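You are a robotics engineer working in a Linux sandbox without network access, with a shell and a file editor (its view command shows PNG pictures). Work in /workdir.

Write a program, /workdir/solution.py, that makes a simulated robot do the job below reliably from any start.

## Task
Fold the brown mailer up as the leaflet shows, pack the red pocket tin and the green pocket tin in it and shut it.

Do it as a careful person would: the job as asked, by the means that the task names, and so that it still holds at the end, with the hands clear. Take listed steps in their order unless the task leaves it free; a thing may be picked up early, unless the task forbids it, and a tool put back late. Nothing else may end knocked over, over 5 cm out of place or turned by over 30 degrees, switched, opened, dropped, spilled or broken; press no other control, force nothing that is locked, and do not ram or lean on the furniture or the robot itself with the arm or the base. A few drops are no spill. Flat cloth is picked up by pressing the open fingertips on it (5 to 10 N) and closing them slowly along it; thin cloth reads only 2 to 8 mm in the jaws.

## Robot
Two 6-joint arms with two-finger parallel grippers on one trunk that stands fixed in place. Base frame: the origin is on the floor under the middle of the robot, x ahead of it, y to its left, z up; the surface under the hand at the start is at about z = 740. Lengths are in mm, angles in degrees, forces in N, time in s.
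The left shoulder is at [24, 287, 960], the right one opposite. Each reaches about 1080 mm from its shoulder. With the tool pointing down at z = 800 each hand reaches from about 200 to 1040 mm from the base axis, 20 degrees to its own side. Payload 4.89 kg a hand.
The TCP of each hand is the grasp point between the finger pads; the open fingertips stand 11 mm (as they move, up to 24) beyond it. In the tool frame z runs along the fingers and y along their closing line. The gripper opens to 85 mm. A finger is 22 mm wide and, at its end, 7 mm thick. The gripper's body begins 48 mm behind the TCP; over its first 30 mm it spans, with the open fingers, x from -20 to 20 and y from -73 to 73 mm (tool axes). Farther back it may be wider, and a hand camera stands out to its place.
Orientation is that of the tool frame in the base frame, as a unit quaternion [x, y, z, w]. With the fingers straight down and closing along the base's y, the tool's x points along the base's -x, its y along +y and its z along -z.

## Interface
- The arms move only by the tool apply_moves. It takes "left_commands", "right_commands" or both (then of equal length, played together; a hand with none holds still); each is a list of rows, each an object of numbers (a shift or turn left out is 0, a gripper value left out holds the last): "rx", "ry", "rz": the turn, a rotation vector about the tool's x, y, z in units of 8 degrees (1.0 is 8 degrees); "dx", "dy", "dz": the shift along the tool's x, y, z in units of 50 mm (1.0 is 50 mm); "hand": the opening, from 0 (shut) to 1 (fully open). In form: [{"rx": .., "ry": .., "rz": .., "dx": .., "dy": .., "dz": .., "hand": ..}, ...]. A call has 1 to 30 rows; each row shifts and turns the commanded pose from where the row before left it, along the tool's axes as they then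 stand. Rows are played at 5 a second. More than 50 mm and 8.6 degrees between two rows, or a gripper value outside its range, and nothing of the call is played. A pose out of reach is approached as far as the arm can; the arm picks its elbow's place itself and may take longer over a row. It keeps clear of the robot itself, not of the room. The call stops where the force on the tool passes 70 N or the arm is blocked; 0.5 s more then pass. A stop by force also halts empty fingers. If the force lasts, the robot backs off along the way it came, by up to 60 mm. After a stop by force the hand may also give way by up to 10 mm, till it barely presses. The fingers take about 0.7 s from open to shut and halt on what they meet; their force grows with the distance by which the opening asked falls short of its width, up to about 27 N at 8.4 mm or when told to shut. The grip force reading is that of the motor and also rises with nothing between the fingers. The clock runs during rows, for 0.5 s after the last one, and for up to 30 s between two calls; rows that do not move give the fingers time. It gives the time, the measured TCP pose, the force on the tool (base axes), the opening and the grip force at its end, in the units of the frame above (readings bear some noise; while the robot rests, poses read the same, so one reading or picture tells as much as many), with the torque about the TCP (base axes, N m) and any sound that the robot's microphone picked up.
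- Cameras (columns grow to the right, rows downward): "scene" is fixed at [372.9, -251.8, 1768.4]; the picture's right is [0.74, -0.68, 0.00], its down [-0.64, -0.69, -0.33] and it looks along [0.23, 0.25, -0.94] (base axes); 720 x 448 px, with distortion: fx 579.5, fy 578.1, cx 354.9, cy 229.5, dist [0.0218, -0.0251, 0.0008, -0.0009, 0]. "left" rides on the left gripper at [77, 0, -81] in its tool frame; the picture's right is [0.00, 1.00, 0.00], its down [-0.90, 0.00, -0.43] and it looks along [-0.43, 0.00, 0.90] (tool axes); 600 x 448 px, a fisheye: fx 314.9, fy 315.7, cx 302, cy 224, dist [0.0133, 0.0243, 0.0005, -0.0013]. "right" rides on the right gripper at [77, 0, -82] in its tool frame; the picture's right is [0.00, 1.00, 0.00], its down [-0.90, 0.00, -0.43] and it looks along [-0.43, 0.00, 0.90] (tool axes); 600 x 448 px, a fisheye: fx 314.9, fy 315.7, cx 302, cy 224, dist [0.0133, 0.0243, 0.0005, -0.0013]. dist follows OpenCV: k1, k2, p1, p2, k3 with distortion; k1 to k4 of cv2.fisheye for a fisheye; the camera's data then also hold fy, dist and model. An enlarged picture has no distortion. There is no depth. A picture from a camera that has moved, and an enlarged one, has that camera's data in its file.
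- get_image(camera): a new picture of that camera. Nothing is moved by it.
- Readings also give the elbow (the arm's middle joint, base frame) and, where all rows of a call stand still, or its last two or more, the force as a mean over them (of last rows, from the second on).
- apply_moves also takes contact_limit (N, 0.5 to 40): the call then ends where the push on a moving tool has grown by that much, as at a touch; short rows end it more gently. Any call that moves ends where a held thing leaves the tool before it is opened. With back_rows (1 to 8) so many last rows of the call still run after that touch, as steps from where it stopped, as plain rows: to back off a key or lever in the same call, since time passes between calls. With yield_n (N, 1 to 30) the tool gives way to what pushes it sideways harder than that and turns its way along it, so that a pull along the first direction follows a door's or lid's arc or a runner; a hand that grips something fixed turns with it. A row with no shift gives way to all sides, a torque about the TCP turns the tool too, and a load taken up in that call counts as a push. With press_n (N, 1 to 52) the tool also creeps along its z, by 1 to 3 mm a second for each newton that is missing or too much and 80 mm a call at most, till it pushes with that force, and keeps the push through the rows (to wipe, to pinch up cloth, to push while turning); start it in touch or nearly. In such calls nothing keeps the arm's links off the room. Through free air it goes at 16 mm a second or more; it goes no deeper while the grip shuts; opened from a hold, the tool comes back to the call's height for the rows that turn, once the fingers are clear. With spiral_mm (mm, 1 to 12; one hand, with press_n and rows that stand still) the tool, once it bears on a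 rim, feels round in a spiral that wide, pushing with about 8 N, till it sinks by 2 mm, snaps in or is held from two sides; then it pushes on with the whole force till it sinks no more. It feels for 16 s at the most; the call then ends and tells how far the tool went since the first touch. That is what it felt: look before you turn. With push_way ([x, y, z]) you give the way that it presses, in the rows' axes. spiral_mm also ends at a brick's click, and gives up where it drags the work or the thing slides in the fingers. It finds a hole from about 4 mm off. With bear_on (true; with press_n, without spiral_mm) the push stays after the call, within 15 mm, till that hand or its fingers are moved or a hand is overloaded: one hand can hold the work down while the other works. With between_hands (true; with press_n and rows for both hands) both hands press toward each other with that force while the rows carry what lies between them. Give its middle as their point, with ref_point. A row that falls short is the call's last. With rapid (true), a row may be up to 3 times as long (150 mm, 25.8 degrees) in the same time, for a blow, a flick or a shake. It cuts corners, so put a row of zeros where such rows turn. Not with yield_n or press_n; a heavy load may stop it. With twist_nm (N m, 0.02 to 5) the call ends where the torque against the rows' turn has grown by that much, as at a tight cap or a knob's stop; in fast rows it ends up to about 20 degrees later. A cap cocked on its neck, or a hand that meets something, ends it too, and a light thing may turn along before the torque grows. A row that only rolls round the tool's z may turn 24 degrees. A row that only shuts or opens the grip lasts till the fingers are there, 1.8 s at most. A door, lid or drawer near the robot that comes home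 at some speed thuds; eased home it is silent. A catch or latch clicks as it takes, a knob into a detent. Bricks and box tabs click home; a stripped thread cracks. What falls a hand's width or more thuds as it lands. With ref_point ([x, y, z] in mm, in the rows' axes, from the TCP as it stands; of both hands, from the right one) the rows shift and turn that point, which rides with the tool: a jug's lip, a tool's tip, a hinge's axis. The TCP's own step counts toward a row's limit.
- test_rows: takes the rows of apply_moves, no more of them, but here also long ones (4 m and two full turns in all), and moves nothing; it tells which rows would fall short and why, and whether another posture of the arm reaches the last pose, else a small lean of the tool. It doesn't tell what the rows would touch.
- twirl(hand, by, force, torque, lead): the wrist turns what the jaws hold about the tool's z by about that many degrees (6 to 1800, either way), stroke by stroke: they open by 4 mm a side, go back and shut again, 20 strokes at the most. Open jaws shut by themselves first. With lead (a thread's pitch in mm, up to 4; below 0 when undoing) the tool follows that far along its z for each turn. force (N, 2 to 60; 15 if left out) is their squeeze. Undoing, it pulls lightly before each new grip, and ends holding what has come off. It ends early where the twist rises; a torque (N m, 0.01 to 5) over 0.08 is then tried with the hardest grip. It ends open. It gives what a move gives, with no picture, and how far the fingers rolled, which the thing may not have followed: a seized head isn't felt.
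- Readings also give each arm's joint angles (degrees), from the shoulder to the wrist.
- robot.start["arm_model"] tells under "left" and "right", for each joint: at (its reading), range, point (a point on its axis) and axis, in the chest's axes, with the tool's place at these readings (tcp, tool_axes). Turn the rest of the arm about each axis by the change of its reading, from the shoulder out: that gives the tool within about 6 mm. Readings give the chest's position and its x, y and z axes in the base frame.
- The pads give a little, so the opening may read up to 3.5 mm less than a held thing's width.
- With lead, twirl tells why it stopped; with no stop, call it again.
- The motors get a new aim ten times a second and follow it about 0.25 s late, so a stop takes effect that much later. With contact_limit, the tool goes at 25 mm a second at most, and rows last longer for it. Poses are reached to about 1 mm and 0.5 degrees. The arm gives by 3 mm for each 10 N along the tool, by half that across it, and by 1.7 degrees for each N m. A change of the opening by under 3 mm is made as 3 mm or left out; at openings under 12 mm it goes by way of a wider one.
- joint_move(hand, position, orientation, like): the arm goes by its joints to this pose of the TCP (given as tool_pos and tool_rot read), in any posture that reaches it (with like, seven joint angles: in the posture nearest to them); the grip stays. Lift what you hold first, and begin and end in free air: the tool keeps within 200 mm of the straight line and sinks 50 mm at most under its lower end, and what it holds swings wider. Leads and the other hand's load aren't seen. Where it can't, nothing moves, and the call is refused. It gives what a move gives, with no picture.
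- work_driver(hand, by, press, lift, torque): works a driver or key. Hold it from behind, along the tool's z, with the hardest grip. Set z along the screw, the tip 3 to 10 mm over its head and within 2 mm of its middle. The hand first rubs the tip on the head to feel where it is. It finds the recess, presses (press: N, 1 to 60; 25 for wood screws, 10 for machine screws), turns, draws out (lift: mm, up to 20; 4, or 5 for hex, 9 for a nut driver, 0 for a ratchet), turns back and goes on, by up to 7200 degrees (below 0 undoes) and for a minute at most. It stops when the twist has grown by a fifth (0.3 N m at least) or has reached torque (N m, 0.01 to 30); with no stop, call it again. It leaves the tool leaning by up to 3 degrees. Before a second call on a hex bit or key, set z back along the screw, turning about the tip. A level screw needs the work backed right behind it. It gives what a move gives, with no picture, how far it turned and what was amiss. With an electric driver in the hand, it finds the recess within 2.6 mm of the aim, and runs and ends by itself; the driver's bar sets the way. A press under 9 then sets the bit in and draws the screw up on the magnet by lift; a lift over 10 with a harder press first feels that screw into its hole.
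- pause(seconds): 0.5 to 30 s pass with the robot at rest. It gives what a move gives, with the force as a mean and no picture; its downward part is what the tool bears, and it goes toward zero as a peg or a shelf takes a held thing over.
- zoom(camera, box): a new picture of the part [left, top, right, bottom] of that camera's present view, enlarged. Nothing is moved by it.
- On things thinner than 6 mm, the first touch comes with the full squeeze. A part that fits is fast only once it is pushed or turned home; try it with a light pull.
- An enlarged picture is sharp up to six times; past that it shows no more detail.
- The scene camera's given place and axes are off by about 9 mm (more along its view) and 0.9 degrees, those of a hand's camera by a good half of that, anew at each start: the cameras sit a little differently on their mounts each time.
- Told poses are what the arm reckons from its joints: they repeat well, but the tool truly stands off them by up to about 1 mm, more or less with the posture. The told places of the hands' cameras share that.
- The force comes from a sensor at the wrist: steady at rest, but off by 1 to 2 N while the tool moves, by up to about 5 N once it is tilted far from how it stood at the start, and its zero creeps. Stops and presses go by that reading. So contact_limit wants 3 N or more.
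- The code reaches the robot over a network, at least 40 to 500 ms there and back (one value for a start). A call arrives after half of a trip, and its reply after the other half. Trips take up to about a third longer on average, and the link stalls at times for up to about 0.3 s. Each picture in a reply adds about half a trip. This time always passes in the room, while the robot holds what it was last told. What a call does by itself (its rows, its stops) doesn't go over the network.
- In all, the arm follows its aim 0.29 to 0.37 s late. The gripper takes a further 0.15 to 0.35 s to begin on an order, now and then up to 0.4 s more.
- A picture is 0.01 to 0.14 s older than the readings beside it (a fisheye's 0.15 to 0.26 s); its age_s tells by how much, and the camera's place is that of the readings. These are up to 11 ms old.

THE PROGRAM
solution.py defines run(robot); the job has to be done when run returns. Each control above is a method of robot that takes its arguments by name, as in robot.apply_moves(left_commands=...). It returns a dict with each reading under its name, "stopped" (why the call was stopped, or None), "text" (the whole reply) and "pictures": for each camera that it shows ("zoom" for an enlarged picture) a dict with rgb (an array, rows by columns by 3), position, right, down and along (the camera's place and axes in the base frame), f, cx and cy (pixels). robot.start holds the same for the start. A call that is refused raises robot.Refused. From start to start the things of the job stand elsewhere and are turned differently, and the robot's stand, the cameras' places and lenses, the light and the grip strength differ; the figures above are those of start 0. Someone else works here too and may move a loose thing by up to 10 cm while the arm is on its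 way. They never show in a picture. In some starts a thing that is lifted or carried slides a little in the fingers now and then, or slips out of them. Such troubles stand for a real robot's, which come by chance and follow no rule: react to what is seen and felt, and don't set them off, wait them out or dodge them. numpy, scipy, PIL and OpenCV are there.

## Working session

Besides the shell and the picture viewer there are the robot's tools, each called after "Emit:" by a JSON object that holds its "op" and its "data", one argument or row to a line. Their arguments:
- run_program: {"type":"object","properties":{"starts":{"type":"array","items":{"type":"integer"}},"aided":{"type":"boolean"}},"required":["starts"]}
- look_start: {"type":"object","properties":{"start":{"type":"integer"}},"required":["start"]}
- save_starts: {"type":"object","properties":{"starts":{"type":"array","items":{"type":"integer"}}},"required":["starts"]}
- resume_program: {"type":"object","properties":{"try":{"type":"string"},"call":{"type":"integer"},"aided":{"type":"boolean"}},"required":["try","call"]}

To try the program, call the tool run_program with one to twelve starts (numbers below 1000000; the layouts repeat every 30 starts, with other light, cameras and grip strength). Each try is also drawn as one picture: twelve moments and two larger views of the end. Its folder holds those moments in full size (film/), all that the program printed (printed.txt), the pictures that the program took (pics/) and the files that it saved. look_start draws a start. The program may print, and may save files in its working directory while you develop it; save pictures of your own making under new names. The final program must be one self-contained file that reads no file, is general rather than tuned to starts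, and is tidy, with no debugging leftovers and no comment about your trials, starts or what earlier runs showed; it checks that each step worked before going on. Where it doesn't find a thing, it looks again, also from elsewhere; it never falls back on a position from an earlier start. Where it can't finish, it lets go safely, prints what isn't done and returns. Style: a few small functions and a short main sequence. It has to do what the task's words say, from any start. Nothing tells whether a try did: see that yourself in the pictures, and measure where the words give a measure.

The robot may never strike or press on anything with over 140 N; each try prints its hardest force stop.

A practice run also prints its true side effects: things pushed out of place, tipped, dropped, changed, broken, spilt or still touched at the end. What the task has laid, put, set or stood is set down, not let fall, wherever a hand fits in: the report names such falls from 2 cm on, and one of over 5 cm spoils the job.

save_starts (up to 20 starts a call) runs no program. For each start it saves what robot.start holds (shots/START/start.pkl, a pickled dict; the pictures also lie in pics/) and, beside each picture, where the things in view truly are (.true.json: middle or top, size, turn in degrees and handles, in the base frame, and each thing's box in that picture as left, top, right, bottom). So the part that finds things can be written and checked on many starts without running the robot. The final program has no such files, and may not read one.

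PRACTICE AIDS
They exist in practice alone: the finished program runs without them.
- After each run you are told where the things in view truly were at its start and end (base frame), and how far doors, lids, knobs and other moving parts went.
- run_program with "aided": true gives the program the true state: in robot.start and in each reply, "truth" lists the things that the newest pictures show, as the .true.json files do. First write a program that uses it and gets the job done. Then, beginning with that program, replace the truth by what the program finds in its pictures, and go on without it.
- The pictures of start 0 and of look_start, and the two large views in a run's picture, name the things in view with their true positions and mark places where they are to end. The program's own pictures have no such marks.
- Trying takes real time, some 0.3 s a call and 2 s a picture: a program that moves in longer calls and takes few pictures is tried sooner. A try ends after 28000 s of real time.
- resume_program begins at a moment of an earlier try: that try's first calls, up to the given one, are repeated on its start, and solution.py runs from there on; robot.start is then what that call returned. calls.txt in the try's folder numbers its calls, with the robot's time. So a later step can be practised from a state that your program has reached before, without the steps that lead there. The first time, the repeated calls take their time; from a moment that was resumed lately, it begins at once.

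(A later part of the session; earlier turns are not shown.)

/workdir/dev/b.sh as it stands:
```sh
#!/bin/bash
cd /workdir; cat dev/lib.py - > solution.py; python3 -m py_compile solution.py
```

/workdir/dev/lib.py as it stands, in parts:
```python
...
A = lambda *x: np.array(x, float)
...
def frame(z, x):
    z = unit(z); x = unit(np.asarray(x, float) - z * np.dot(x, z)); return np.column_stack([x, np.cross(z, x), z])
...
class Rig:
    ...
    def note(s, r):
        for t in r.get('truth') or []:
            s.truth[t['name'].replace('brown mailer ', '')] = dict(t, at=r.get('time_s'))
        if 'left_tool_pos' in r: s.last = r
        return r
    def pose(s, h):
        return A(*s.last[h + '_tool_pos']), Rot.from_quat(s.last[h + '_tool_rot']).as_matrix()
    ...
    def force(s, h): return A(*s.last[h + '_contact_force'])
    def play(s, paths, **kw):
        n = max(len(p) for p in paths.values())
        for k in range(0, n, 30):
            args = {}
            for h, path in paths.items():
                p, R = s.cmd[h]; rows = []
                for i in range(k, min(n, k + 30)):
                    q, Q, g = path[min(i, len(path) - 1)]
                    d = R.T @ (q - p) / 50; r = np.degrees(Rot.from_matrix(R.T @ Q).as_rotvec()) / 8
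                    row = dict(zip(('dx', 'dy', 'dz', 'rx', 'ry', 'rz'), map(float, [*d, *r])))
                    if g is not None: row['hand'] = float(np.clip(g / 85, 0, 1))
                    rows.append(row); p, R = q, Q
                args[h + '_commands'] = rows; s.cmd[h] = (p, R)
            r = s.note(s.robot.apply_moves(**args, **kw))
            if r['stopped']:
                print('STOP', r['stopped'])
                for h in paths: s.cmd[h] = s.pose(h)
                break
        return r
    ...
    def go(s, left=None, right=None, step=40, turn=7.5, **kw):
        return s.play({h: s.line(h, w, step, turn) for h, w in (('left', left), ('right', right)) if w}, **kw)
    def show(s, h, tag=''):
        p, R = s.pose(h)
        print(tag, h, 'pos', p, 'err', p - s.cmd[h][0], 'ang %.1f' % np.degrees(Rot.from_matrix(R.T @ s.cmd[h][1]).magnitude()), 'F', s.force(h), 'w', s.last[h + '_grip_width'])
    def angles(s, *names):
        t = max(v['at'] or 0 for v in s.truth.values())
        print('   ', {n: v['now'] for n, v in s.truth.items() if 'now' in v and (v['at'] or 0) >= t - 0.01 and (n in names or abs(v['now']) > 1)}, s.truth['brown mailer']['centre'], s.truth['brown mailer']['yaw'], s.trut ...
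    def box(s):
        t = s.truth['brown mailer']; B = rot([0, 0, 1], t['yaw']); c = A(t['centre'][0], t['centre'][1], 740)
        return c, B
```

View /workdir/tmp/m.png

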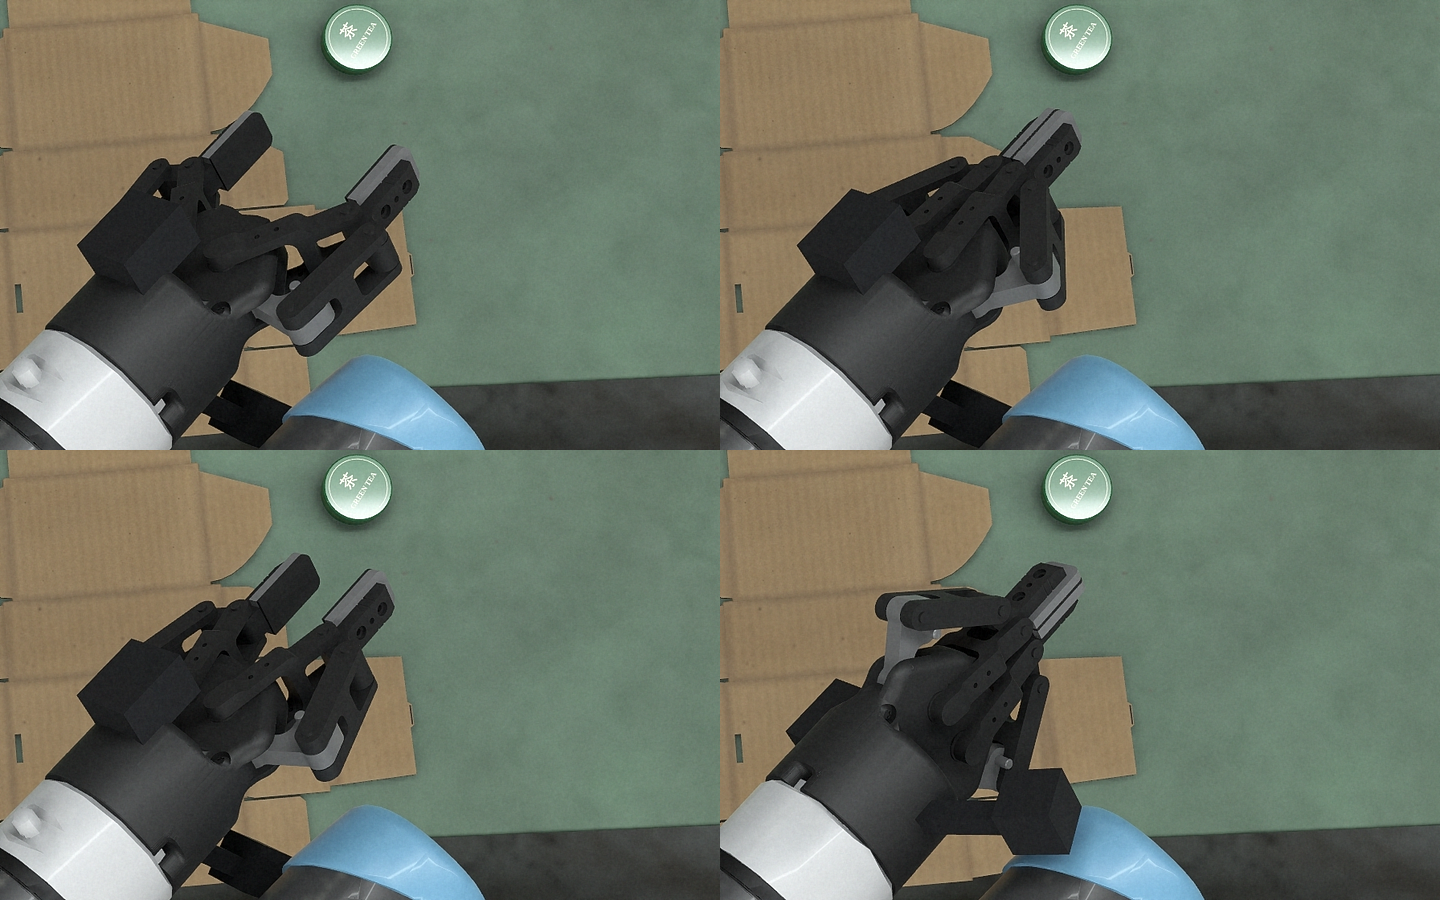

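View /workdir/runs/005_start9/film.png

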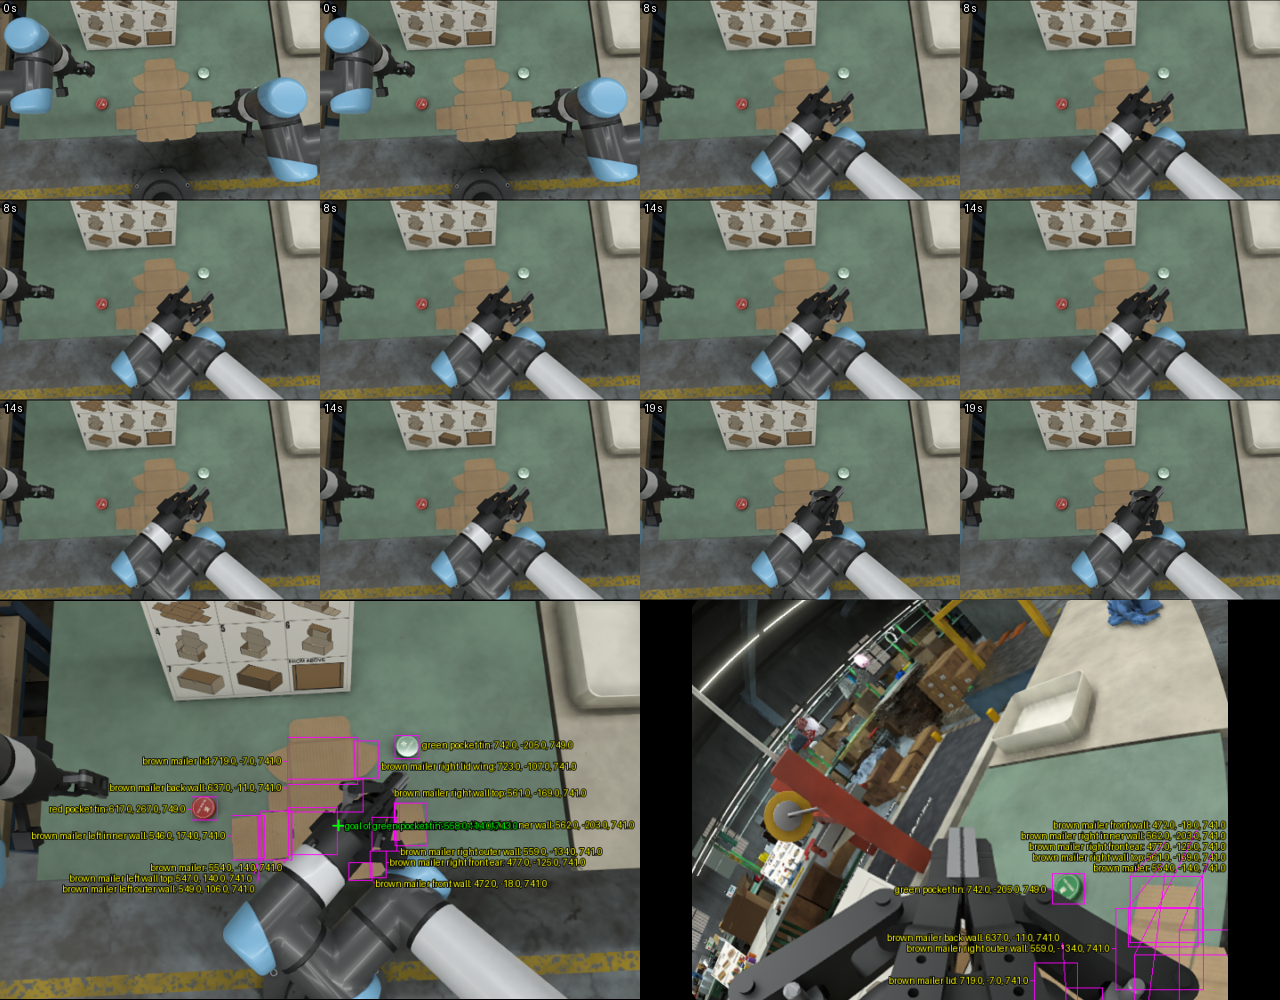

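```bash
cd /workdir; dev/b.sh <<'E'
def run(robot):
    g = Rig(robot)
    c, B = g.box()
    W = lambda u,v,w: c + B @ A(u,v,w)
    TIP = 24.2
    def tip(p, R, off=(0,0,0)): return p - R @ (A(*off) + A(0,0,TIP))
    RL = B @ frame([0.5,-0.2,-0.866], [0,-1,0]) 
    RR = B @ frame([0,0,-1], [1,0,0])   # camera to the right, closing line along v
    g.go(left=[(tip(W(-40,25,60),RL), RL, 0)], right=[(tip(W(40,-130,60),RR), RR, 0)])
    g.show('left'); g.show('right')
    g.go(left=[(tip(W(-40,25,20),RL),)], right=[(tip(W(40,-130,12),RR),)])
    r=g.go(right=[(tip(W(40,-130,-5),RR),)], step=2, contact_limit=3); g.show('right','touch'); print(r['text'][-400:])
    print('truth in reply', len(r.get('truth') or []))
    z0 = g.pose('right')[0][2]
    r=robot.pause(seconds=0.5); g.note(r); g.show('right','pause')
    g.go(right=[(g.cmd['right'][0]+A(0,0,1),)]); g.show('right','up1')
    r=g.go(left=[(tip(W(-40,25,-5),RL),)], step=2, contact_limit=15); g.show('left','hold')
    g.go(left=[(g.cmd['left'][0],)]); g.show('left','hold again')
    g.go(left=[(g.cmd['left'][0]-A(0,0,2),)]); g.show('left','hold more')
    p=g.cmd['right'][0]
    r=g.go(right=[(p+B@A(0,20,0),)], step=1, contact_limit=4); g.show('right','edge'); print(B.T@(g.pose('right')[0]-c))
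    p=g.cmd['right'][0]
    for th in range(5,125,5):
        t=np.radians(th)
        L=63
        if th<=60: q=p+B@A(0,L*(1-np.cos(t))+1,L*np.sin(t)*0.9)
        else: q=p+B@A(0,L-49/np.tan(t)+1,49)
        g.go(right=[(q,)], step=3); g.note(robot.pause(seconds=0.5))
        if th%15==0 or th<20: g.note(robot.get_image(camera='scene'))
        print(th, B.T@g.force('right'), B.T@(g.pose('right')[0]-q), g.truth['front wall']['now'], g.truth['brown mailer']['centre'])
        if th in (60,90,120):
            g.go(right=[(q+B@A(0,-60,0),)], step=10); g.note(robot.get_image(camera='scene')); g.angles('front wall')
            robot.pause(seconds=5); g.note(robot.get_image(camera='scene')); g.angles('front wall')
            if th==60:
                g.go(right=[(q+B@A(0,-60,-30),),(q+B@A(0,-20,-30),)], step=10)
            g.go(right=[(q,)], step=5)
    g.go(right=[(q+B@A(0,-60,0),)], step=10)
    robot.pause(seconds=30); g.note(robot.get_image(camera='scene')); g.angles('front wall')
E
```

```text
(no output)
```

Emit:
{"op": "run_program", "data": {
  "starts": [7],
  "aided": true
}}

```text
start 7: the program ran to its end; ended at 155 s after 86 calls; force stops 0; side effects: sample mailer is still touched; picture: runs/006_start7/film.png
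truly, at the start (base frame, mm): brown mailer middle [584.0, 15.0, 741.0], turned -82.0 degrees; red pocket tin middle [674.0, 319.0, 749.0], turned 150.0 degrees; brown mailer inside top [588.0, 16.0, 743.0], turned -82.0 degrees; green pocket tin middle [747.0, -148.0, 749.0], turned 67.0 degrees; brown mailer right inner wall middle [610.0, -172.0, 741.0], turned to -0.0 degrees (shut 90.0, open 0.0); brown mailer right wall top middle [605.0, -138.0, 741.0], turned to -0.0 degrees (shut 90.0, open 0.0); brown mailer right outer wall middle [601.0, -104.0, 741.0], turned to -0.0 degrees (shut 90.0, open 0.0); brown mailer right back ear middle [680.0, -80.0, 741.0], turned to 0.0 degrees (shut 90.0, open 0.0); brown mailer right front ear middle [518.0, -102.0, 741.0], turned to -0.0 degrees (shut 90.0, open 0.0); brown mailer left inner wall middle [559.0, 202.0, 741.0], turned to -0.0 degrees (shut 90.0, open 0.0); brown mailer left wall top middle [563.0, 169.0, 741.0], turned to -0.0 degrees (shut 90.0, open 0.0); brown mailer right lid wing middle [761.0, -62.0, 741.0], turned to 0.0 degrees (shut 90.0, open 0.0); brown mailer left outer wall middle [568.0, 134.0, 741.0], turned to -0.0 degrees (shut 90.0, open 0.0); brown mailer left back ear middle [650.0, 133.0, 741.0], turned to 0.0 degrees (shut 90.0, open 0.0); brown mailer left front ear middle [489.0, 111.0, 741.0], turned to -0.0 degrees (shut 90.0, open 0.0); brown mailer back wall middle [667.0, 26.0, 741.0], turned to -0.0 degrees (shut 90.0, open 0.0)
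truly, at the end (base frame, mm): brown mailer middle [584.0, 15.0, 741.0], turned -82.0 degrees; red pocket tin middle [674.0, 319.0, 749.0], turned 150.0 degrees; brown mailer inside top [588.0, 16.0, 743.0], turned -82.0 degrees; green pocket tin middle [747.0, -148.0, 749.0], turned 67.0 degrees; brown mailer left outer wall middle [568.0, 134.0, 741.0], turned to 0.0 degrees (shut 90.0, open 0.0); brown mailer back wall middle [667.0, 27.0, 741.0], turned to 0.0 degrees (shut 90.0, open 0.0); brown mailer left back ear middle [651.0, 133.0, 741.0], turned to 0.0 degrees (shut 90.0, open 0.0); brown mailer front wall middle [502.0, 4.0, 742.0], turned to -0.0 degrees (shut 90.0, open 0.0); brown mailer right front ear middle [518.0, -102.0, 742.0], turned to -0.0 degrees (shut 90.0, open 0.0); brown mailer left wall top middle [563.0, 169.0, 741.0], turned to -0.0 degrees (shut 90.0, open 0.0); brown mailer left front ear middle [489.0, 111.0, 741.0], turned to -0.0 degrees (shut 90.0, open 0.0); brown mailer right outer wall middle [601.0, -104.0, 741.0], turned to -0.0 degrees (shut 90.0, open 0.0); brown mailer left inner wall middle [559.0, 202.0, 741.0], turned to 0.0 degrees (shut 90.0, open 0.0); brown mailer left lid wing middle [734.0, 137.0, 741.0], turned to 0.0 degrees (shut 90.0, open 0.0); brown mailer lid middle [747.0, 38.0, 741.0], turned to 0.0 degrees (shut 90.0, open 0.0); brown mailer right wall top middle [605.0, -138.0, 741.0], turned to 0.0 degrees (shut 90.0, open 0.0)
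truly, parts that move: brown mailer right inner wall turns from 90 (shut) to 0 (open) degrees: -0 at the start, -0 to -0 on the way, -0 at the end; brown mailer right wall top turns from 90 (shut) to 0 (open) degrees: -0 at the start, -0 to -0 on the way, 0 at the end; brown mailer right outer wall turns from 90 (shut) to 0 (open) degrees: -0 at the start, -0 to -0 on the way, -0 at the end; brown mailer right back ear turns from 90 (shut) to 0 (open) degrees: 0 at the start, 0 to 0 on the way, 0 at the end; brown mailer right front ear turns from 90 (shut) to 0 (open) degrees: -0 at the start, -0 to -0 on the way, -0 at the end; brown mailer left inner wall turns from 90 (shut) to 0 (open) degrees: -0 at the start, -0 to -0 on the way, 0 at the end; brown mailer left wall top turns from 90 (shut) to 0 (open) degrees: -0 at the start, -0 to -0 on the way, -0 at the end; brown mailer right lid wing turns from 90 (shut) to 0 (open) degrees: 0 at the start, 0 to 0 on the way, 0 at the end
manded pose now lies on the row's line, as far along as the tool got
hold left pos [605.9  70.6 766. ] err [0. 0. 0.] ang 0.0 F [-0.4  0.3  3.7] w 0.0
hold again left pos [605.9  70.6 766. ] err [0. 0. 0.] ang 0.0 F [-0.8  0.8  4.1] w 0.0
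hold more left pos [605.8  70.9 765.6] err [-0.1  0.3  1.6] ang 0.0 F [-1.6  0.9  7.2] w 0.0
STOP stopped in row 13 (right hand): the force on the tool changed by as much as was asked; the commanded pose now lies on the row's line, as far along as the tool got
edge right pos [471.1 -41.2 765.8] err [0. 0. 0.] ang 0.0 F [-0.4 -0.4  0.6] w 0.0
[  39.9 -119.6   25.8]
5 [-0.9 -0.5 -1.1] [-0.4  0.2 -1.1] -0.0 [584.0, 15.0, 741.0]
10 [-1.   0.  -0.9] [ 0.5 -0.2 -0.5] -0.0 [584.0, 15.0, 741.0]
15 [-0.6 -0.  -0.4] [ 0.1 -0.1 -0.6] -0.0 [584.0, 15.0, 741.0]
20 [-0.2  0.3 -0.8] [-0.4  0.5 -0.9] -0.0 [584.0, 15.0, 741.0]
25 [-0.6 -0.1 -0.3] [ 0.1  0.1 -0.5] -0.0 [584.0, 15.0, 741.0]
30 [-0.4 -0.  -0.5] [ 0.2  0.1 -0.5] -0.0 [584.0, 15.0, 741.0]
35 [-0.1 -0.4  0.4] [-0.5 -0.2 -0.4] -0.0 [584.0, 15.0, 741.0]
40 [-0.  -0.3 -0.5] [-0.6 -0.3 -0.3] -0.0 [584.0, 15.0, 741.0]
45 [-1.   0.   0.4] [-0.6  0.  -1. ] -0.0 [584.0, 15.0, 741.0]
50 [-0.5 -0.1 -0.8] [-0.5 -0.   0.2] -0.0 [584.0, 15.0, 741.0]
55 [-0.3 -0.2  0. ] [ 0.3 -0.  -0.4] -0.0 [584.0, 15.0, 741.0]
60 [-0.1 -0.5  0. ] [-0.1 -0.5 -1.1] -0.0 [584.0, 15.0, 741.0]
    {'front wall': -0.0} [584.0, 15.0, 741.0] -82.0 0
    {'front wall': -0.0} [584.0, 15.0, 741.0] -82.0 0
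65 [-0.8  0.  -0.1] [-0.4  0.3  0.1] -0.0 [584.0, 15.0, 741.0]
70 [-0.8 -0.7 -0.7] [ 0.1 -0.2  0.4] -0.0 [584.0, 15.0, 741.0]
75 [-0.2 -1.  -0.4] [-0.1  0.3 -0.5] -0.0 [584.0, 15.0, 741.0]
80 [-1.   0.  -0.7] [-0.2  0.3 -0.1] -0.0 [584.0, 15.0, 741.0]
85 [-0.5 -0.5 -0.9] [-0.  -0.1  0.1] -0.0 [584.0, 15.0, 741.0]
90 [-0.4  0.3 -0.4] [ 0.1 -0.3  0.2] -0.0 [584.0, 15.0, 741.0]
    {'front wall': -0.0} [584.0, 15.0, 741.0] -82.0 0
    {'front wall': -0.0} [584.0, 15.0, 741.0] -82.0 0
95 [-1.  -0.8 -0.5] [ 0.3 -0.1  0. ] -0.0 [584.0, 15.0, 741.0]
100 [-0.8 -0.1 -0.8] [ 0.3 -0.3  0. ] -0.0 [584.0, 15.0, 741.0]
105 [-0.7 -0.7 -1.3] [-0.2 -0.1 -0.7] -0.0 [584.0, 15.0, 741.0]
110 [-0.9  0.3 -0.3] [-0.5  0.2  0.2] -0.0 [584.0, 15.0, 741.0]
115 [-0.2  0.5 -0.5] [-0.4 -0.4 -0.9] -0.0 [584.0, 15.0, 741.0]
120 [-0.4 -0.5 -0.8] [-0.3  0.3 -0.5] -0.0 [584.0, 15.0, 741.0]
    {'front wall': -0.0} [584.0, 15.0, 741.0] -82.0 0
    {'front wall': -0.0} [584.0, 15.0, 741.0] -82.0 0
    {'front wall': -0.0} [584.0, 15.0, 741.0] -82.0 0
```

```bash
cd /workdir; head -c 2500 runs/006_start7/printed.txt
```

```text
 left pos [605.5  70.5 820.8] err [-0.7 -0.   0.2] ang 0.2 F [0.  1.4 0.7] w 0.0
 right pos [460.  -42.8 824.6] err [-0.8 -0.1  0.4] ang 0.3 F [-0.4 -0.4  0.1] w 0.0
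STOP stopped in row 9 (right hand): the force on the tool changed by as much as was asked; the commanded pose now lies on the row's line, as far along as the tool got
touch right pos [460.7 -42.7 763.8] err [0. 0. 0.] ang 0.0 F [-0.1  0.5  0.4] w 0.0
29.9, 0.0, 115.4, 145.1, 90.1, -68.7]
right_elbow: [241.2, -311.0, 1329.0]
right joints allow a turn about the tool's z of: [240.0, -100.0]
chest position: [0.1, -0.0, 959.9]
chest axes: [[1.0, 0.0, 0.0], [0.0, 1.0, 0.0], [0.0, 0.0, 1.0]]
stopped in row 9 (right hand): the force on the tool changed by as much as was asked; the commanded pose now lies on the row's line, as far along as the tool got
truth in reply 16
pause right pos [460.7 -42.7 763.8] err [0. 0. 0.] ang 0.2 F [0.1 0.5 0.3] w 0.0
up1 right pos [460.7 -42.5 765. ] err [0.  0.2 0.2] ang 0.2 F [-0.4  0.   0. ] w 0.0
STOP stopped in row 13 (left hand): the force on the tool changed by as much as was asked; the commanded pose now lies on the row's line, as far along as the tool got
hold left pos [605.9  70.6 766. ] err [0. 0. 0.] ang 0.0 F [-0.4  0.3  3.7] w 0.0
hold again left pos [605.9  70.6 766. ] err [0. 0. 0.] ang 0.0 F [-0.8  0.8  4.1] w 0.0
hold more left pos [605.8  70.9 765.6] err [-0.1  0.3  1.6] ang 0.0 F [-1.6  0.9  7.2] w 0.0
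STOP stopped in row 13 (right hand): the force on the tool changed by as much as was asked; the commanded pose now lies on the row's line, as far along as the tool got
edge right pos [471.1 -41.2 765.8] err [0. 0. 0.] ang 0.0 F [-0.4 -0.4  0.6] w 0.0
[  39.9 -119.6   25.8]
5 [-0.9 -0.5 -1.1] [-0.4  0.2 -1.1] -0.0 [584.0, 15.0, 741.0]
10 [-1.   0.  -0.9] [ 0.5 -0.2 -0.5] -0.0 [584.0, 15.0, 741.0]
15 [-0.6 -0.  -0.4] [ 0.1 -0.1 -0.6] -0.0 [584.0, 15.0, 741.0]
20 [-0.2  0.3 -0.8] [-0.4  0.5 -0.9] -0.0 [584.0, 15.0, 741.0]
25 [-0.6 -0.1 -0.3] [ 0.1  0.1 -0.5] -0.0 [584.0, 15.0, 741.0]
30 [-0.4 -0.  -0.5] [ 0.2  0.1 -0.5] -0.0 [584.0, 15.0, 741.0]
35 [-0.1 -0.4  0.4] [-0.5 -0.2 -0.4] -0.0 [584.0, 15.0, 741.0]
40 [-0.  -0.3 -0.5] [-0.6 -0.3 -0.3] -0.0 [584.0, 15.0, 741.0]
45 [-1.   0.   0.4] [-0.6  0.  -1. ] -0.0 [584.0, 15.0, 741.0]
50 [-0.5 -0.1 -0.8] [-0.5 -0.   0.2] -0.0 [584.0, 15.0, 741.0]
55 [-0.3 -0.2  0. ] [ 0.3 -0.  -0.4] -0.0 [584.0, 15.0, 741.0]
60 [-0.1 -0.5  0. ] [-0.1 -0.5 -1.1] -0.0 [584.0, 15.0, 741.0]
    {'front wall': -0.0} [584.0, 15.0, 
```

```bash
cd /workdir; cat >> dev/lib.py <<'E'
import builtins
_log = open('log.txt', 'w')
def print(*a):
    builtins.print(*a, file=_log); _log.flush()
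TIP = 24.2
def tip(p, R, off=(0,0,0)): return p - R @ (A(*off) + A(0,0,TIP))
E
sed -i "s/print('STOP', r\['stopped'\])/print('STOP', r['stopped'][:90])/" dev/lib.py
dev/b.sh <<'E'
def run(robot):
    g = Rig(robot)
    c, B = g.box()
    W = lambda u,v,w: c + B @ A(u,v,w)
    RL = B @ frame([0.5,-0.2,-0.866], [0,-1,0]) 
    RR = B @ frame([0,0,-1], [1,0,0])   # camera to the right, closing line along v
    g.go(left=[(tip(W(-50,25,60),RL), RL, 0)], right=[(tip(W(40,-130,60),RR), RR, 0)])
    g.note(robot.get_image(camera='scene'));g.note(robot.get_image(camera='right'))
    g.go(left=[(tip(W(-50,25,12),RL),)])
    g.go(left=[(tip(W(-50,25,-2),RL),)], step=2); g.show('left','hold')
    for name,RR,op,off in [('back',RR,0,(0,-7.5,0)),('side',B @ frame([0,0,-1], [0,-1,0]),0,(-11,0,0)),('pad',B @ frame([0,np.sin(-.06),-1], [1,0,0]),85,(0,42.6,-13.2))]:
        if (RR@A(0,1,0))@B[:,1]>0: off=(off[0],-off[1],off[2])
        print(name,off)
        T=lambda v,w: tip(W(45,v,w),RR,off)
        g.go(right=[(T(-125,90),)])
        g.go(right=[(T(-125,90),RR,op),(T(-125,10),)])
        g.go(right=[(T(-125,-5),)], step=1, contact_limit=3); z0=(g.pose('right')[0]-T(-125,0))[2]; print('table',z0)
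        g.go(right=[(T(-120,z0+0.3),)], step=1)
        for v in np.arange(-116,-109.5,1):
            g.go(right=[(T(v,z0+0.3),)], step=1); g.note(robot.pause(seconds=0.5))
            F=B.T@g.force('right')
            print(' v',v,'F',F,B.T@(g.pose('right')[0]-T(v,z0+0.3)),g.last['right_grip_width'])
            if F[1]<-8: break
        for th in (3,6,10,15,20,30,40):
            t=np.radians(th);L=63
            q=T(v+L*(1-np.cos(t))+th*0.05,z0+0.3+L*np.sin(t)*0.9)
            g.go(right=[(q,)], step=2); g.note(robot.pause(seconds=0.5))
            print(' th',th,'F',B.T@g.force('right'), B.T@(g.pose('right')[0]-q), g.truth.get('front wall',{}).get('now'), g.truth['brown mailer']['centre'])
        g.go(right=[(T(-125,45),)], step=10); g.note(robot.get_image(camera='scene')); g.angles('front wall')
E
```

```text
(no output)
```

Emit:
{"op": "run_program", "data": {
  "starts": [7],
  "aided": true
}}

```text
start 7: the program ran to its end; ended at 154 s after 107 calls; force stops 0; side effects: sample mailer is still touched; picture: runs/007_start7/film.png
truly, at the start (base frame, mm): brown mailer middle [584.0, 15.0, 741.0], turned -82.0 degrees; red pocket tin middle [674.0, 319.0, 749.0], turned 150.0 degrees; brown mailer inside top [588.0, 16.0, 743.0], turned -82.0 degrees; green pocket tin middle [747.0, -148.0, 749.0], turned 67.0 degrees; brown mailer right inner wall middle [610.0, -172.0, 741.0], turned to -0.0 degrees (shut 90.0, open 0.0); brown mailer right wall top middle [605.0, -138.0, 741.0], turned to -0.0 degrees (shut 90.0, open 0.0); brown mailer right outer wall middle [601.0, -104.0, 741.0], turned to -0.0 degrees (shut 90.0, open 0.0); brown mailer right back ear middle [680.0, -80.0, 741.0], turned to 0.0 degrees (shut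 90.0, open 0.0); brown mailer right front ear middle [518.0, -102.0, 741.0], turned to -0.0 degrees (shut 90.0, open 0.0); brown mailer left inner wall middle [559.0, 202.0, 741.0], turned to -0.0 degrees (shut 90.0, open 0.0); brown mailer left wall top middle [563.0, 169.0, 741.0], turned to -0.0 degrees (shut 90.0, open 0.0); brown mailer right lid wing middle [761.0, -62.0, 741.0], turned to 0.0 degrees (shut 90.0, open 0.0); brown mailer left outer wall middle [568.0, 134.0, 741.0], turned to -0.0 degrees (shut 90.0, open 0.0); brown mailer left back ear middle [650.0, 133.0, 741.0], turned to 0.0 degrees (shut 90.0, open 0.0); brown mailer left front ear middle [489.0, 111.0, 741.0], turned to -0.0 degrees (shut 90.0, open 0.0); brown mailer back wall middle [667.0, 26.0, 741.0], turned to -0.0 degrees (shut 90.0, open 0.0)
truly, at the end (base frame, mm): brown mailer middle [588.0, 15.0, 741.0], turned -81.0 degrees; red pocket tin middle [674.0, 319.0, 749.0], turned 150.0 degrees; brown mailer inside top [592.0, 16.0, 743.0], turned -81.0 degrees; green pocket tin middle [747.0, -148.0, 749.0], turned 67.0 degrees; brown mailer front wall middle [506.0, 2.0, 742.0], turned to 0.9 degrees (shut 90.0, open 0.0); brown mailer left outer wall middle [569.0, 134.0, 742.0], turned to 0.1 degrees (shut 90.0, open 0.0); brown mailer left back ear middle [651.0, 134.0, 742.0], turned to 0.0 degrees (shut 90.0, open 0.0); brown mailer right front ear middle [524.0, -104.0, 742.0], turned to -0.0 degrees (shut 90.0, open 0.0); brown mailer back wall middle [670.0, 28.0, 741.0], turned to -0.0 degrees (shut 90.0, open 0.0); brown mailer left wall top middle [563.0, 168.0, 742.0], turned to -0.0 degrees (shut 90.0, open 0.0); brown mailer left front ear middle [490.0, 109.0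, 742.0], turned to -0.0 degrees (shut 90.0, open 0.0); brown mailer right outer wall middle [607.0, -103.0, 742.0], turned to 0.0 degrees (shut 90.0, open 0.0); brown mailer left inner wall middle [558.0, 202.0, 742.0], turned to -0.0 degrees (shut 90.0, open 0.0); brown mailer left lid wing middle [734.0, 140.0, 742.0], turned to 0.0 degrees (shut 90.0, open 0.0); brown mailer right wall top middle [612.0, -138.0, 742.0], turned to -0.0 degrees (shut 90.0, open 0.0); brown mailer lid middle [750.0, 41.0, 742.0], turned to 0.0 degrees (shut 90.0, open 0.0)
truly, parts that move: brown mailer right inner wall turns from 90 (shut) to 0 (open) degrees: -0 at the start, -0 to -0 on the way, -0 at the end; brown mailer right wall top turns from 90 (shut) to 0 (open) degrees: -0 at the start, -0 to -0 on the way, -0 at the end; brown mailer right outer wall turns from 90 (shut) to 0 (open) degrees: -0 at the start, -0 to -0 on the way, 0 at the end; brown mailer right back ear turns from 90 (shut) to 0 (open) degrees: 0 at the start, 0 to 0 on the way, 0 at the end; brown mailer right front ear turns from 90 (shut) to 0 (open) degrees: -0 at the start, -0 to -0 on the way, -0 at the end; brown mailer left inner wall turns from 90 (shut) to 0 (open) degrees: -0 at the start, -0 to -0 on the way, -0 at the end; brown mailer left wall top turns from 90 (shut) to 0 (open) degrees: -0 at the start, -0 to -0 on the way, -0 at the end; brown mailer right lid wing turns from 90 (shut) to 0 (open) degrees: 0 at the start, 0 to 0 on the way, 0 at the end
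```

```bash
cd /workdir; cat $(ls -d runs/* | tail -1)/log.txt
```

```text
hold left pos [604.6  80.5 764.9] err [-0.2  0.1  6.3] ang 0.7 F [-5.8  1.9 17.2] w 0.0
back (0, -7.5, 0)
STOP stopped in row 13 (right hand): the force on the tool changed by as much as was asked; the
table -0.40000000000009095
 v -116.0 F [-0.6 -0.3 -0.6] [-0.4 -0.2 -0.2] 0.0
 v -115.0 F [-0.6 -0.   0. ] [ 0.4 -0.  -0.1] 0.0
 v -114.0 F [-1.1 -0.  -0.2] [0.1 0.  0. ] 0.0
 v -113.0 F [-0.7 -0.2 -0.1] [-0.2 -0.  -0.1] 0.0
 v -112.0 F [ 0.2 -1.5 -0.1] [-0.3 -0.5  0. ] 0.0
 v -111.0 F [-0.3 -1.2 -0.5] [ 0.7 -0.4  0.1] 0.0
 v -110.0 F [ 0.1 -2.6 -0.5] [ 0.1 -0.1 -0.1] 0.0
 th 3 F [ 0.6 -3.1 -1.3] [ 0.6  0.1 -0.9] 1.1 [587.0, 15.0, 742.0]
 th 6 F [ 0.4 -2.8 -0.7] [ 0.5  0.1 -0.6] 1.8 [587.0, 15.0, 743.0]
 th 10 F [ 1.5 -2.6 -1.5] [ 0.7 -0.  -0.6] 2.5 [587.0, 15.0, 744.0]
 th 15 F [-0.1 -0.6 -0.2] [ 0.1  0.1 -0.7] 0.9 [587.0, 15.0, 741.0]
 th 20 F [-0.9 -0.3 -0.6] [-0.5 -0.2 -0.2] 0.9 [587.0, 15.0, 741.0]
 th 30 F [-0.4 -0.  -1. ] [-0.1  0.3 -0.2] 0.9 [587.0, 15.0, 741.0]
 th 40 F [-1.1 -0.6 -0.5] [ 0.2 -0.1 -0.9] 0.9 [587.0, 15.0, 741.0]
    {} [587.0, 15.0, 741.0] -81.0 0
side (-11, 0, 0)
STOP stopped in row 12 (right hand): the force on the tool changed by as much as was asked; the
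table -0.3000000000000682
 v -116.0 F [-0.5  0.8 -0.5] [ 0.6 -0.7 -0.1] 0.0
 v -115.0 F [-0.8 -0.6 -0.9] [ 0.4 -0.5  0.1] 0.0
 v -114.0 F [-1.4 -0.9 -0.6] [ 0.2 -0.7  0. ] 0.0
 v -113.0 F [-1.6  0.  -0.7] [ 0.7 -0.4  0.1] 0.0
 v -112.0 F [-1.3 -1.1 -0.8] [ 0.5 -0.5  0.2] 0.0
 v -111.0 F [-0.2 -1.  -0.5] [ 0.3 -0.5  0.2] 0.0
 v -110.0 F [-0.4 -0.2 -1.1] [ 0.1 -0.4  0.2] 0.0
 th 3 F [-0.6  0.5 -0.9] [ 0.1 -0.7  0.4] 0.9 [588.0, 15.0, 741.0]
 th 6 F [-0.7  0.7 -0.5] [ 0.6 -0.4  0.5] 0.9 [588.0, 15.0, 741.0]
 th 10 F [0.  0.3 0.3] [ 0.3 -0.1  0.4] 0.9 [588.0, 15.0, 741.0]
 th 15 F [-1.   0.3 -0.5] [ 0.  -0.5 -0.1] 0.9 [588.0, 15.0, 741.0]
 th 20 F [-1.5  0.3 -0.4] [ 0.5 -0.3  0.3] 0.9 [588.0, 15.0, 741.0]
 th 30 F [-1.1  0.4 -0.3] [ 0.3 -0.2  0.2] 0.9 [588.0, 15.0, 741.0]
 th 40 F [-1.6  0.6 -0.4] [ 0.5 -0.4  0.8] 0.9 [588.0, 15.0, 741.0]
    {} [588.0, 15.0, 741.0] -81.0 0
pad (0, 42.6, -13.2)
STOP stopped in row 6 (right hand): the force on the tool changed by as much as was asked; the 
table 8.0696095778286
 v -116.0 F [-1.  -0.1 -0.9] [0. 0. 0.] 84.8
 v -115.0 F [-1.2 -0.7 -0.3] [-0.1  0.3  0. ] 84.8
 v -114.0 F [-0.6 -0.3 -0.8] [0.5 0.2 0.1] 84.8
 v -113.0 F [-0.5  0.1 -0.6] [0.3 0.5 0.1] 84.8
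 v -112.0 F [-0.7 -0.1  0. ] [0.2 0.3 0. ] 84.8
 v -111.0 F [ 0.2 -0.3 -0.6] [-0.1  0.2  0.1] 84.8
 v -110.0 F [ 0.6  0.4 -0.4] [0.6 0.5 0.1] 84.8
 th 3 F [-1.4  0.3  0.3] [0.6 0.4 0.1] 0.9 [588.0, 15.0, 741.0]
 th 6 F [-0.4  0.5 -0.8] [ 0.6 -0.1  0.3] 0.9 [588.0, 15.0, 741.0]
 th 10 F [-0.5 -0.7 -0.6] [0.3 0.1 0.2] 0.9 [588.0, 15.0, 741.0]
 th 15 F [-0.4 -0.2 -1.1] [ 0.1 -0.4 -0.2] 0.9 [588.0, 15.0, 741.0]
 th 20 F [-0.3 -0.5 -0.8] [ 0.7 -0.1  0.1] 0.9 [588.0, 15.0, 741.0]
 th 30 F [-0.2 -0.6 -0.2] [ 0.3  0.1 -0.4] 0.9 [588.0, 15.0, 741.0]
 th 40 F [-0.7 -0.7 -0.5] [ 0.4  0.5 -0.6] 0.9 [588.0, 15.0, 741.0]
    {'front wall': 0.9} [588.0, 15.0, 741.0] -81.0 0
```

```bash
cd /workdir; dev/b.sh <<'E'
def run(robot):
    g = Rig(robot)
    c, B = g.box()
    W = lambda u,v,w: c + B @ A(u,v,w)
    RL = B @ frame([0.35,-0.5,-0.8], [-1,0,0]) 
    RR = B @ frame([0,0,-1], [1,0,0])   # camera to the right, closing line along v
    g.go(left=[(tip(W(35,-20,60),RL), RL, 0)], right=[(tip(W(40,-140,60),RR), RR, 0)])
    g.note(robot.get_image(camera='scene'));g.note(robot.get_image(camera='right'))
    g.go(left=[(tip(W(35,-20,14),RL),)])
    g.go(left=[(tip(W(35,-20,-2),RL),)], step=2); g.show('left','hold')
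    for name,RR,op,off in [('back',RR,0,(0,-7.5,0)),('side',B @ frame([0,0,-1], [0,-1,0]),0,(-11,0,0)),('pad',B @ frame([0,0.2,-1], [1,0,0]),30,(0,15,-1.5))]:
        print(name,off)
        T=lambda v,w: tip(W(45,v,w),RR,off)
        g.go(right=[(T(-125,60),)])
        g.go(right=[(T(-125,60),RR,op),(T(-125,10),)]); g.show('right')
        g.go(right=[(T(-125,-5),)], step=1, contact_limit=3); z0=(g.pose('right')[0]-T(-125,0))[2]; print('table',z0)
        g.go(right=[(T(-120,z0+0.3),)], step=1)
        for v in np.arange(-115,-107.5,1):
            g.go(right=[(T(v,z0+0.3),)], step=1); g.note(robot.pause(seconds=0.5))
            F=B.T@g.force('right')
            print(' v',v,'F',F,B.T@(g.pose('right')[0]-T(v,z0+0.3)),g.last['right_grip_width'])
            if F[1]<-6: break
        for th in (3,6,10,15,20,30,40):
            t=np.radians(th);L=63
            q=T(v+L*(1-np.cos(t))+th*0.05,z0+0.3+L*np.sin(t)*0.9)
            g.go(right=[(q,)], step=2); g.note(robot.pause(seconds=0.5))
            print(' th',th,'F',B.T@g.force('right'), B.T@(g.pose('right')[0]-q), g.truth.get('front wall',{}).get('now'), g.truth['brown mailer']['centre'])
        g.go(right=[(T(-135,35),)], step=10); g.note(robot.get_image(camera='scene')); g.angles('front wall')
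        if g.truth['front wall']['now']>10: break
    robot.pause(seconds=20); g.note(robot.get_image(camera='scene')); g.angles('front wall')
E
```

```text
(no output)
```

Emit:
{"op": "run_program", "data": {
  "starts": [7],
  "aided": true
}}

```text
start 7: the program ran to its end; ended at 186 s after 115 calls; force stops 0; side effects: sample mailer is still touched; picture: runs/008_start7/film.png
truly, at the start (base frame, mm): brown mailer middle [584.0, 15.0, 741.0], turned -82.0 degrees; red pocket tin middle [674.0, 319.0, 749.0], turned 150.0 degrees; brown mailer inside top [588.0, 16.0, 743.0], turned -82.0 degrees; green pocket tin middle [747.0, -148.0, 749.0], turned 67.0 degrees; brown mailer right inner wall middle [610.0, -172.0, 741.0], turned to -0.0 degrees (shut 90.0, open 0.0); brown mailer right wall top middle [605.0, -138.0, 741.0], turned to -0.0 degrees (shut 90.0, open 0.0); brown mailer right outer wall middle [601.0, -104.0, 741.0], turned to -0.0 degrees (shut 90.0, open 0.0); brown mailer right back ear middle [680.0, -80.0, 741.0], turned to 0.0 degrees (shut 90.0, open 0.0); brown mailer right front ear middle [518.0, -102.0, 741.0], turned to -0.0 degrees (shut 90.0, open 0.0); brown mailer left inner wall middle [559.0, 202.0, 741.0], turned to -0.0 degrees (shut 90.0, open 0.0); brown mailer left wall top middle [563.0, 169.0, 741.0], turned to -0.0 degrees (shut 90.0, open 0.0); brown mailer right lid wing middle [761.0, -62.0, 741.0], turned to 0.0 degrees (shut 90.0, open 0.0); brown mailer left outer wall middle [568.0, 134.0, 741.0], turned to -0.0 degrees (shut 90.0, open 0.0); brown mailer left back ear middle [650.0, 133.0, 741.0], turned to 0.0 degrees (shut 90.0, open 0.0); brown mailer left front ear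 middle [489.0, 111.0, 741.0], turned to -0.0 degrees (shut 90.0, open 0.0); brown mailer back wall middle [667.0, 26.0, 741.0], turned to -0.0 degrees (shut 90.0, open 0.0)
truly, at the end (base frame, mm): brown mailer middle [590.0, 16.0, 741.0], turned -81.0 degrees; red pocket tin middle [674.0, 319.0, 749.0], turned 150.0 degrees; brown mailer inside top [594.0, 17.0, 743.0], turned -81.0 degrees; green pocket tin middle [747.0, -148.0, 749.0], turned 67.0 degrees; brown mailer front wall middle [508.0, 4.0, 742.0], turned to 1.3 degrees (shut 90.0, open 0.0); brown mailer right outer wall middle [608.0, -102.0, 741.0], turned to -0.0 degrees (shut 90.0, open 0.0); brown mailer right front ear middle [525.0, -102.0, 742.0], turned to 0.0 degrees (shut 90.0, open 0.0); brown mailer back wall middle [672.0, 29.0, 741.0], turned to -0.0 degrees (shut 90.0, open 0.0); brown mailer right back ear middle [687.0, -78.0, 742.0], turned to 0.0 degrees (shut 90.0, open 0.0); brown mailer right wall top middle [613.0, -137.0, 741.0], turned to -0.0 degrees (shut 90.0, open 0.0); brown mailer left outer wall middle [572.0, 135.0, 741.0], turned to -0.0 degrees (shut 90.0, open 0.0); brown mailer left front ear middle [493.0, 111.0, 742.0], turned to 0.0 degrees (shut 90.0, open 0.0); brown mailer right inner wall middle [618.0, -170.0, 741.0], turned to 0.0 degrees (shut 90.0, open 0.0); brown mailer left back ear middle [655.0, 135.0, 742.0], turned to 0.0 degrees (shut 90.0, open 0.0); brown mailer lid middle [753.0, 41.0, 741.0], turned to 0.0 degrees (shut 90.0, open 0.0); brown mailer left wall top middle [567.0, 169.0, 741.0], turned to -0.0 degrees (shut 90.0, open 0.0)
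truly, parts that move: brown mailer right inner wall turns from 90 (shut) to 0 (open) degrees: -0 at the start, -0 to -0 on the way, 0 at the end; brown mailer right wall top turns from 90 (shut) to 0 (open) degrees: -0 at the start, -0 to -0 on the way, -0 at the end; brown mailer right outer wall turns from 90 (shut) to 0 (open) degrees: -0 at the start, -0 to -0 on the way, -0 at the end; brown mailer right back ear turns from 90 (shut) to 0 (open) degrees: 0 at the start, 0 to 0 on the way, 0 at the end; brown mailer right front ear turns from 90 (shut) to 0 (open) degrees: -0 at the start, -0 to -0 on the way, 0 at the end; brown mailer left inner wall turns from 90 (shut) to 0 (open) degrees: -0 at the start, -0 to -0 on the way, -0 at the end; brown mailer left wall top turns from 90 (shut) to 0 (open) degrees: -0 at the start, -0 to -0 on the way, -0 at the end; brown mailer right lid wing turns from 90 (shut) to 0 (open) degrees: 0 at the start, 0 to 0 on the way, 0 at the end
```

```bash
cd /workdir; cat $(ls -d runs/* | tail -1)/log.txt
```

```text
hold left pos [579.7 -12.4 765.1] err [-0.1  0.   7.9] ang 0.4 F [-3.7  1.2 23.9] w 0.0
back (0, -7.5, 0)
 right pos [457.9 -47.6 774.4] err [-1.2  0.4  0.2] ang 0.1 F [0.  1.6 0.6] w 0.0
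STOP stopped in row 13 (right hand): the force on the tool changed by as much as was asked; the
table -0.5
 v -115.0 F [-0.7 -0.6 -0.7] [0.3 0.4 0.5] 0.0
 v -114.0 F [-0.2  0.2 -0.8] [-0.1  0.5  0.4] 0.0
 v -113.0 F [-0.8  0.4 -0.3] [-0.3  0.1  0.5] 0.0
 v -112.0 F [-0.4 -2.5  0.3] [-0.6 -0.   0.7] 0.0
 v -111.0 F [-0.1 -2.5  4.2] [0.2 0.1 1.9] 0.0
 v -110.0 F [-0.3 -2.9  5.6] [-0.2 -0.3  2.2] 0.0
 v -109.0 F [-1.8 -2.8  4.5] [-0.2 -0.2  2.1] 0.0
 v -108.0 F [-0.  -3.2  4.5] [-0.4 -0.5  2.5] 0.0
 th 3 F [-1.1 -0.7 -0.7] [-0.   0.5  0.2] 0.0 [585.0, 15.0, 741.0]
 th 6 F [ 0.2 -0.2 -0.8] [-0.1  0.1  0.1] 0.0 [585.0, 15.0, 741.0]
 th 10 F [-0.2 -0.6 -0.5] [-0.4  0.2  0.8] 0.0 [585.0, 15.0, 741.0]
 th 15 F [-0.8  0.3 -1.9] [0.1 0.3 0.9] 0.0 [585.0, 15.0, 741.0]
 th 20 F [-0.8 -0.4  0. ] [-0.3  0.2 -0.3] 0.0 [585.0, 15.0, 741.0]
 th 30 F [-1.   0.1 -0.3] [-0.1  0.6  0.5] 0.0 [585.0, 15.0, 741.0]
 th 40 F [-0.5 -0.2  0.4] [0.3 0.1 0.7] 0.0 [585.0, 15.0, 741.0]
    {'front wall': 0.0} [585.0, 15.0, 741.0] -82.0 0
side (-11, 0, 0)
 right pos [456.  -47.9 775. ] err [0.4 0.6 0.8] ang 0.3 F [ 0.1  0.5 -0.1] w 0.0
STOP stopped in row 13 (right hand): the force on the tool changed by as much as was asked; the
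table -0.20000000000004547
 v -115.0 F [-0.1 -0.5 -0.3] [-1.  -0.8 -0.2] 0.0
 v -114.0 F [-0.4 -0.  -0.4] [-0.2 -0.5  0.1] 0.0
 v -113.0 F [-0.5 -1.4 -0.4] [-0.5 -0.6  0.1] 0.0
 v -112.0 F [-0.4 -1.8 -0.4] [-0.5 -1.1  0.1] 0.0
 v -111.0 F [-1.5 -1.4 -0.5] [-0.2 -0.1  0.1] 0.0
 v -110.0 F [-0.5 -2.1 -0.5] [-0.4 -0.5  0.3] 0.0
 v -109.0 F [-0.9 -2.  -0.4] [-0.6 -0.9  0.7] 0.0
 v -108.0 F [-1.2 -1.8 -1.2] [-0.  -0.6  0.2] 0.0
 th 3 F [-0.2 -1.7 -0.1] [-0.2 -0.  -0.2] 1.3 [590.0, 16.0, 741.0]
 th 6 F [-0.9  0.4 -1. ] [-0.3 -0.5  0.2] 1.3 [590.0, 16.0, 741.0]
 th 10 F [-0.8  0.2 -0.7] [-0.6 -0.4  0.4] 1.3 [590.0, 16.0, 741.0]
 th 15 F [-0.3 -0.3 -0.9] [ 0.1 -0.7 -0.4] 1.3 [590.0, 16.0, 741.0]
 th 20 F [-0.1  0.1 -0.1] [-0.5 -0.5  0. ] 1.3 [590.0, 16.0, 741.0]
 th 30 F [-0.9  0.1 -1.3] [-0.  -0.5  0.1] 1.3 [590.0, 16.0, 741.0]
 th 40 F [-1.   0.  -0.7] [-1.  -0.5 -0.3] 1.3 [590.0, 16.0, 741.0]
    {'front wall': 1.3} [590.0, 16.0, 741.0] -81.0 0
pad (0, 15, -1.5)
 right pos [476.8 -45.5 775.5] err [0.2 0.  0.3] ang 0.2 F [0.1 0.3 0.3] w 30.0
STOP stopped in row 11 (right hand): the force on the tool changed by as much as was asked; the
table 1.8990766347433237
 v -115.0 F [-0.1  0.1 -0.2] [-0.9 -0.  -0.3] 30.0
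 v -114.0 F [-0.3  0.3 -0.4] [ 0.2  0.2 -0.6] 30.0
 v -113.0 F [ 0.1  0.2 -1. ] [-0.   0.3 -0.3] 30.0
 v -112.0 F [-0.3  0.6 -0.4] [-0.4 -0.1 -0.3] 30.0
 v -111.0 F [-1.1  0.9 -0.3] [-0.6 -0.  -0.5] 30.0
 v -110.0 F [-1.   0.5  0.1] [ 0.1  0.5 -0.2] 30.0
 v -109.0 F [-0.9 -0.1 -0.6] [-0.2  0.2 -0.4] 30.0
 v -108.0 F [-1.1  0.1  0. ] [-0.5  0.2 -0.4] 30.0
 th 3 F [-0.4 -0.   0.3] [-0.5  0.2 -0.3] 1.3 [590.0, 16.0, 741.0]
 th 6 F [-0.6 -0.2 -0.5] [-0.7  0.3  0.1] 1.3 [590.0, 16.0, 741.0]
 th 10 F [-0.4  0.2  0.1] [-0.1  0.5 -0.7] 1.3 [590.0, 16.0, 741.0]
 th 15 F [-1.   0.1 -0.5] [-0.7  0.3 -0.2] 1.3 [590.0, 16.0, 741.0]
 th 20 F [-1.3 -0.  -0.9] [-0.1  0.3 -0.7] 1.3 [590.0, 16.0, 741.0]
 th 30 F [-1.1 -0.8  0.6] [-0.2  0.  -0.5] 1.3 [590.0, 16.0, 741.0]
 th 40 F [-1.2  0.4 -0.8] [ 0.   0.4 -0.7] 1.3 [590.0, 16.0, 741.0]
    {'front wall': 1.3} [590.0, 16.0, 741.0] -81.0 0
    {'front wall': 1.3} [590.0, 16.0, 741.0] -81.0 0
```

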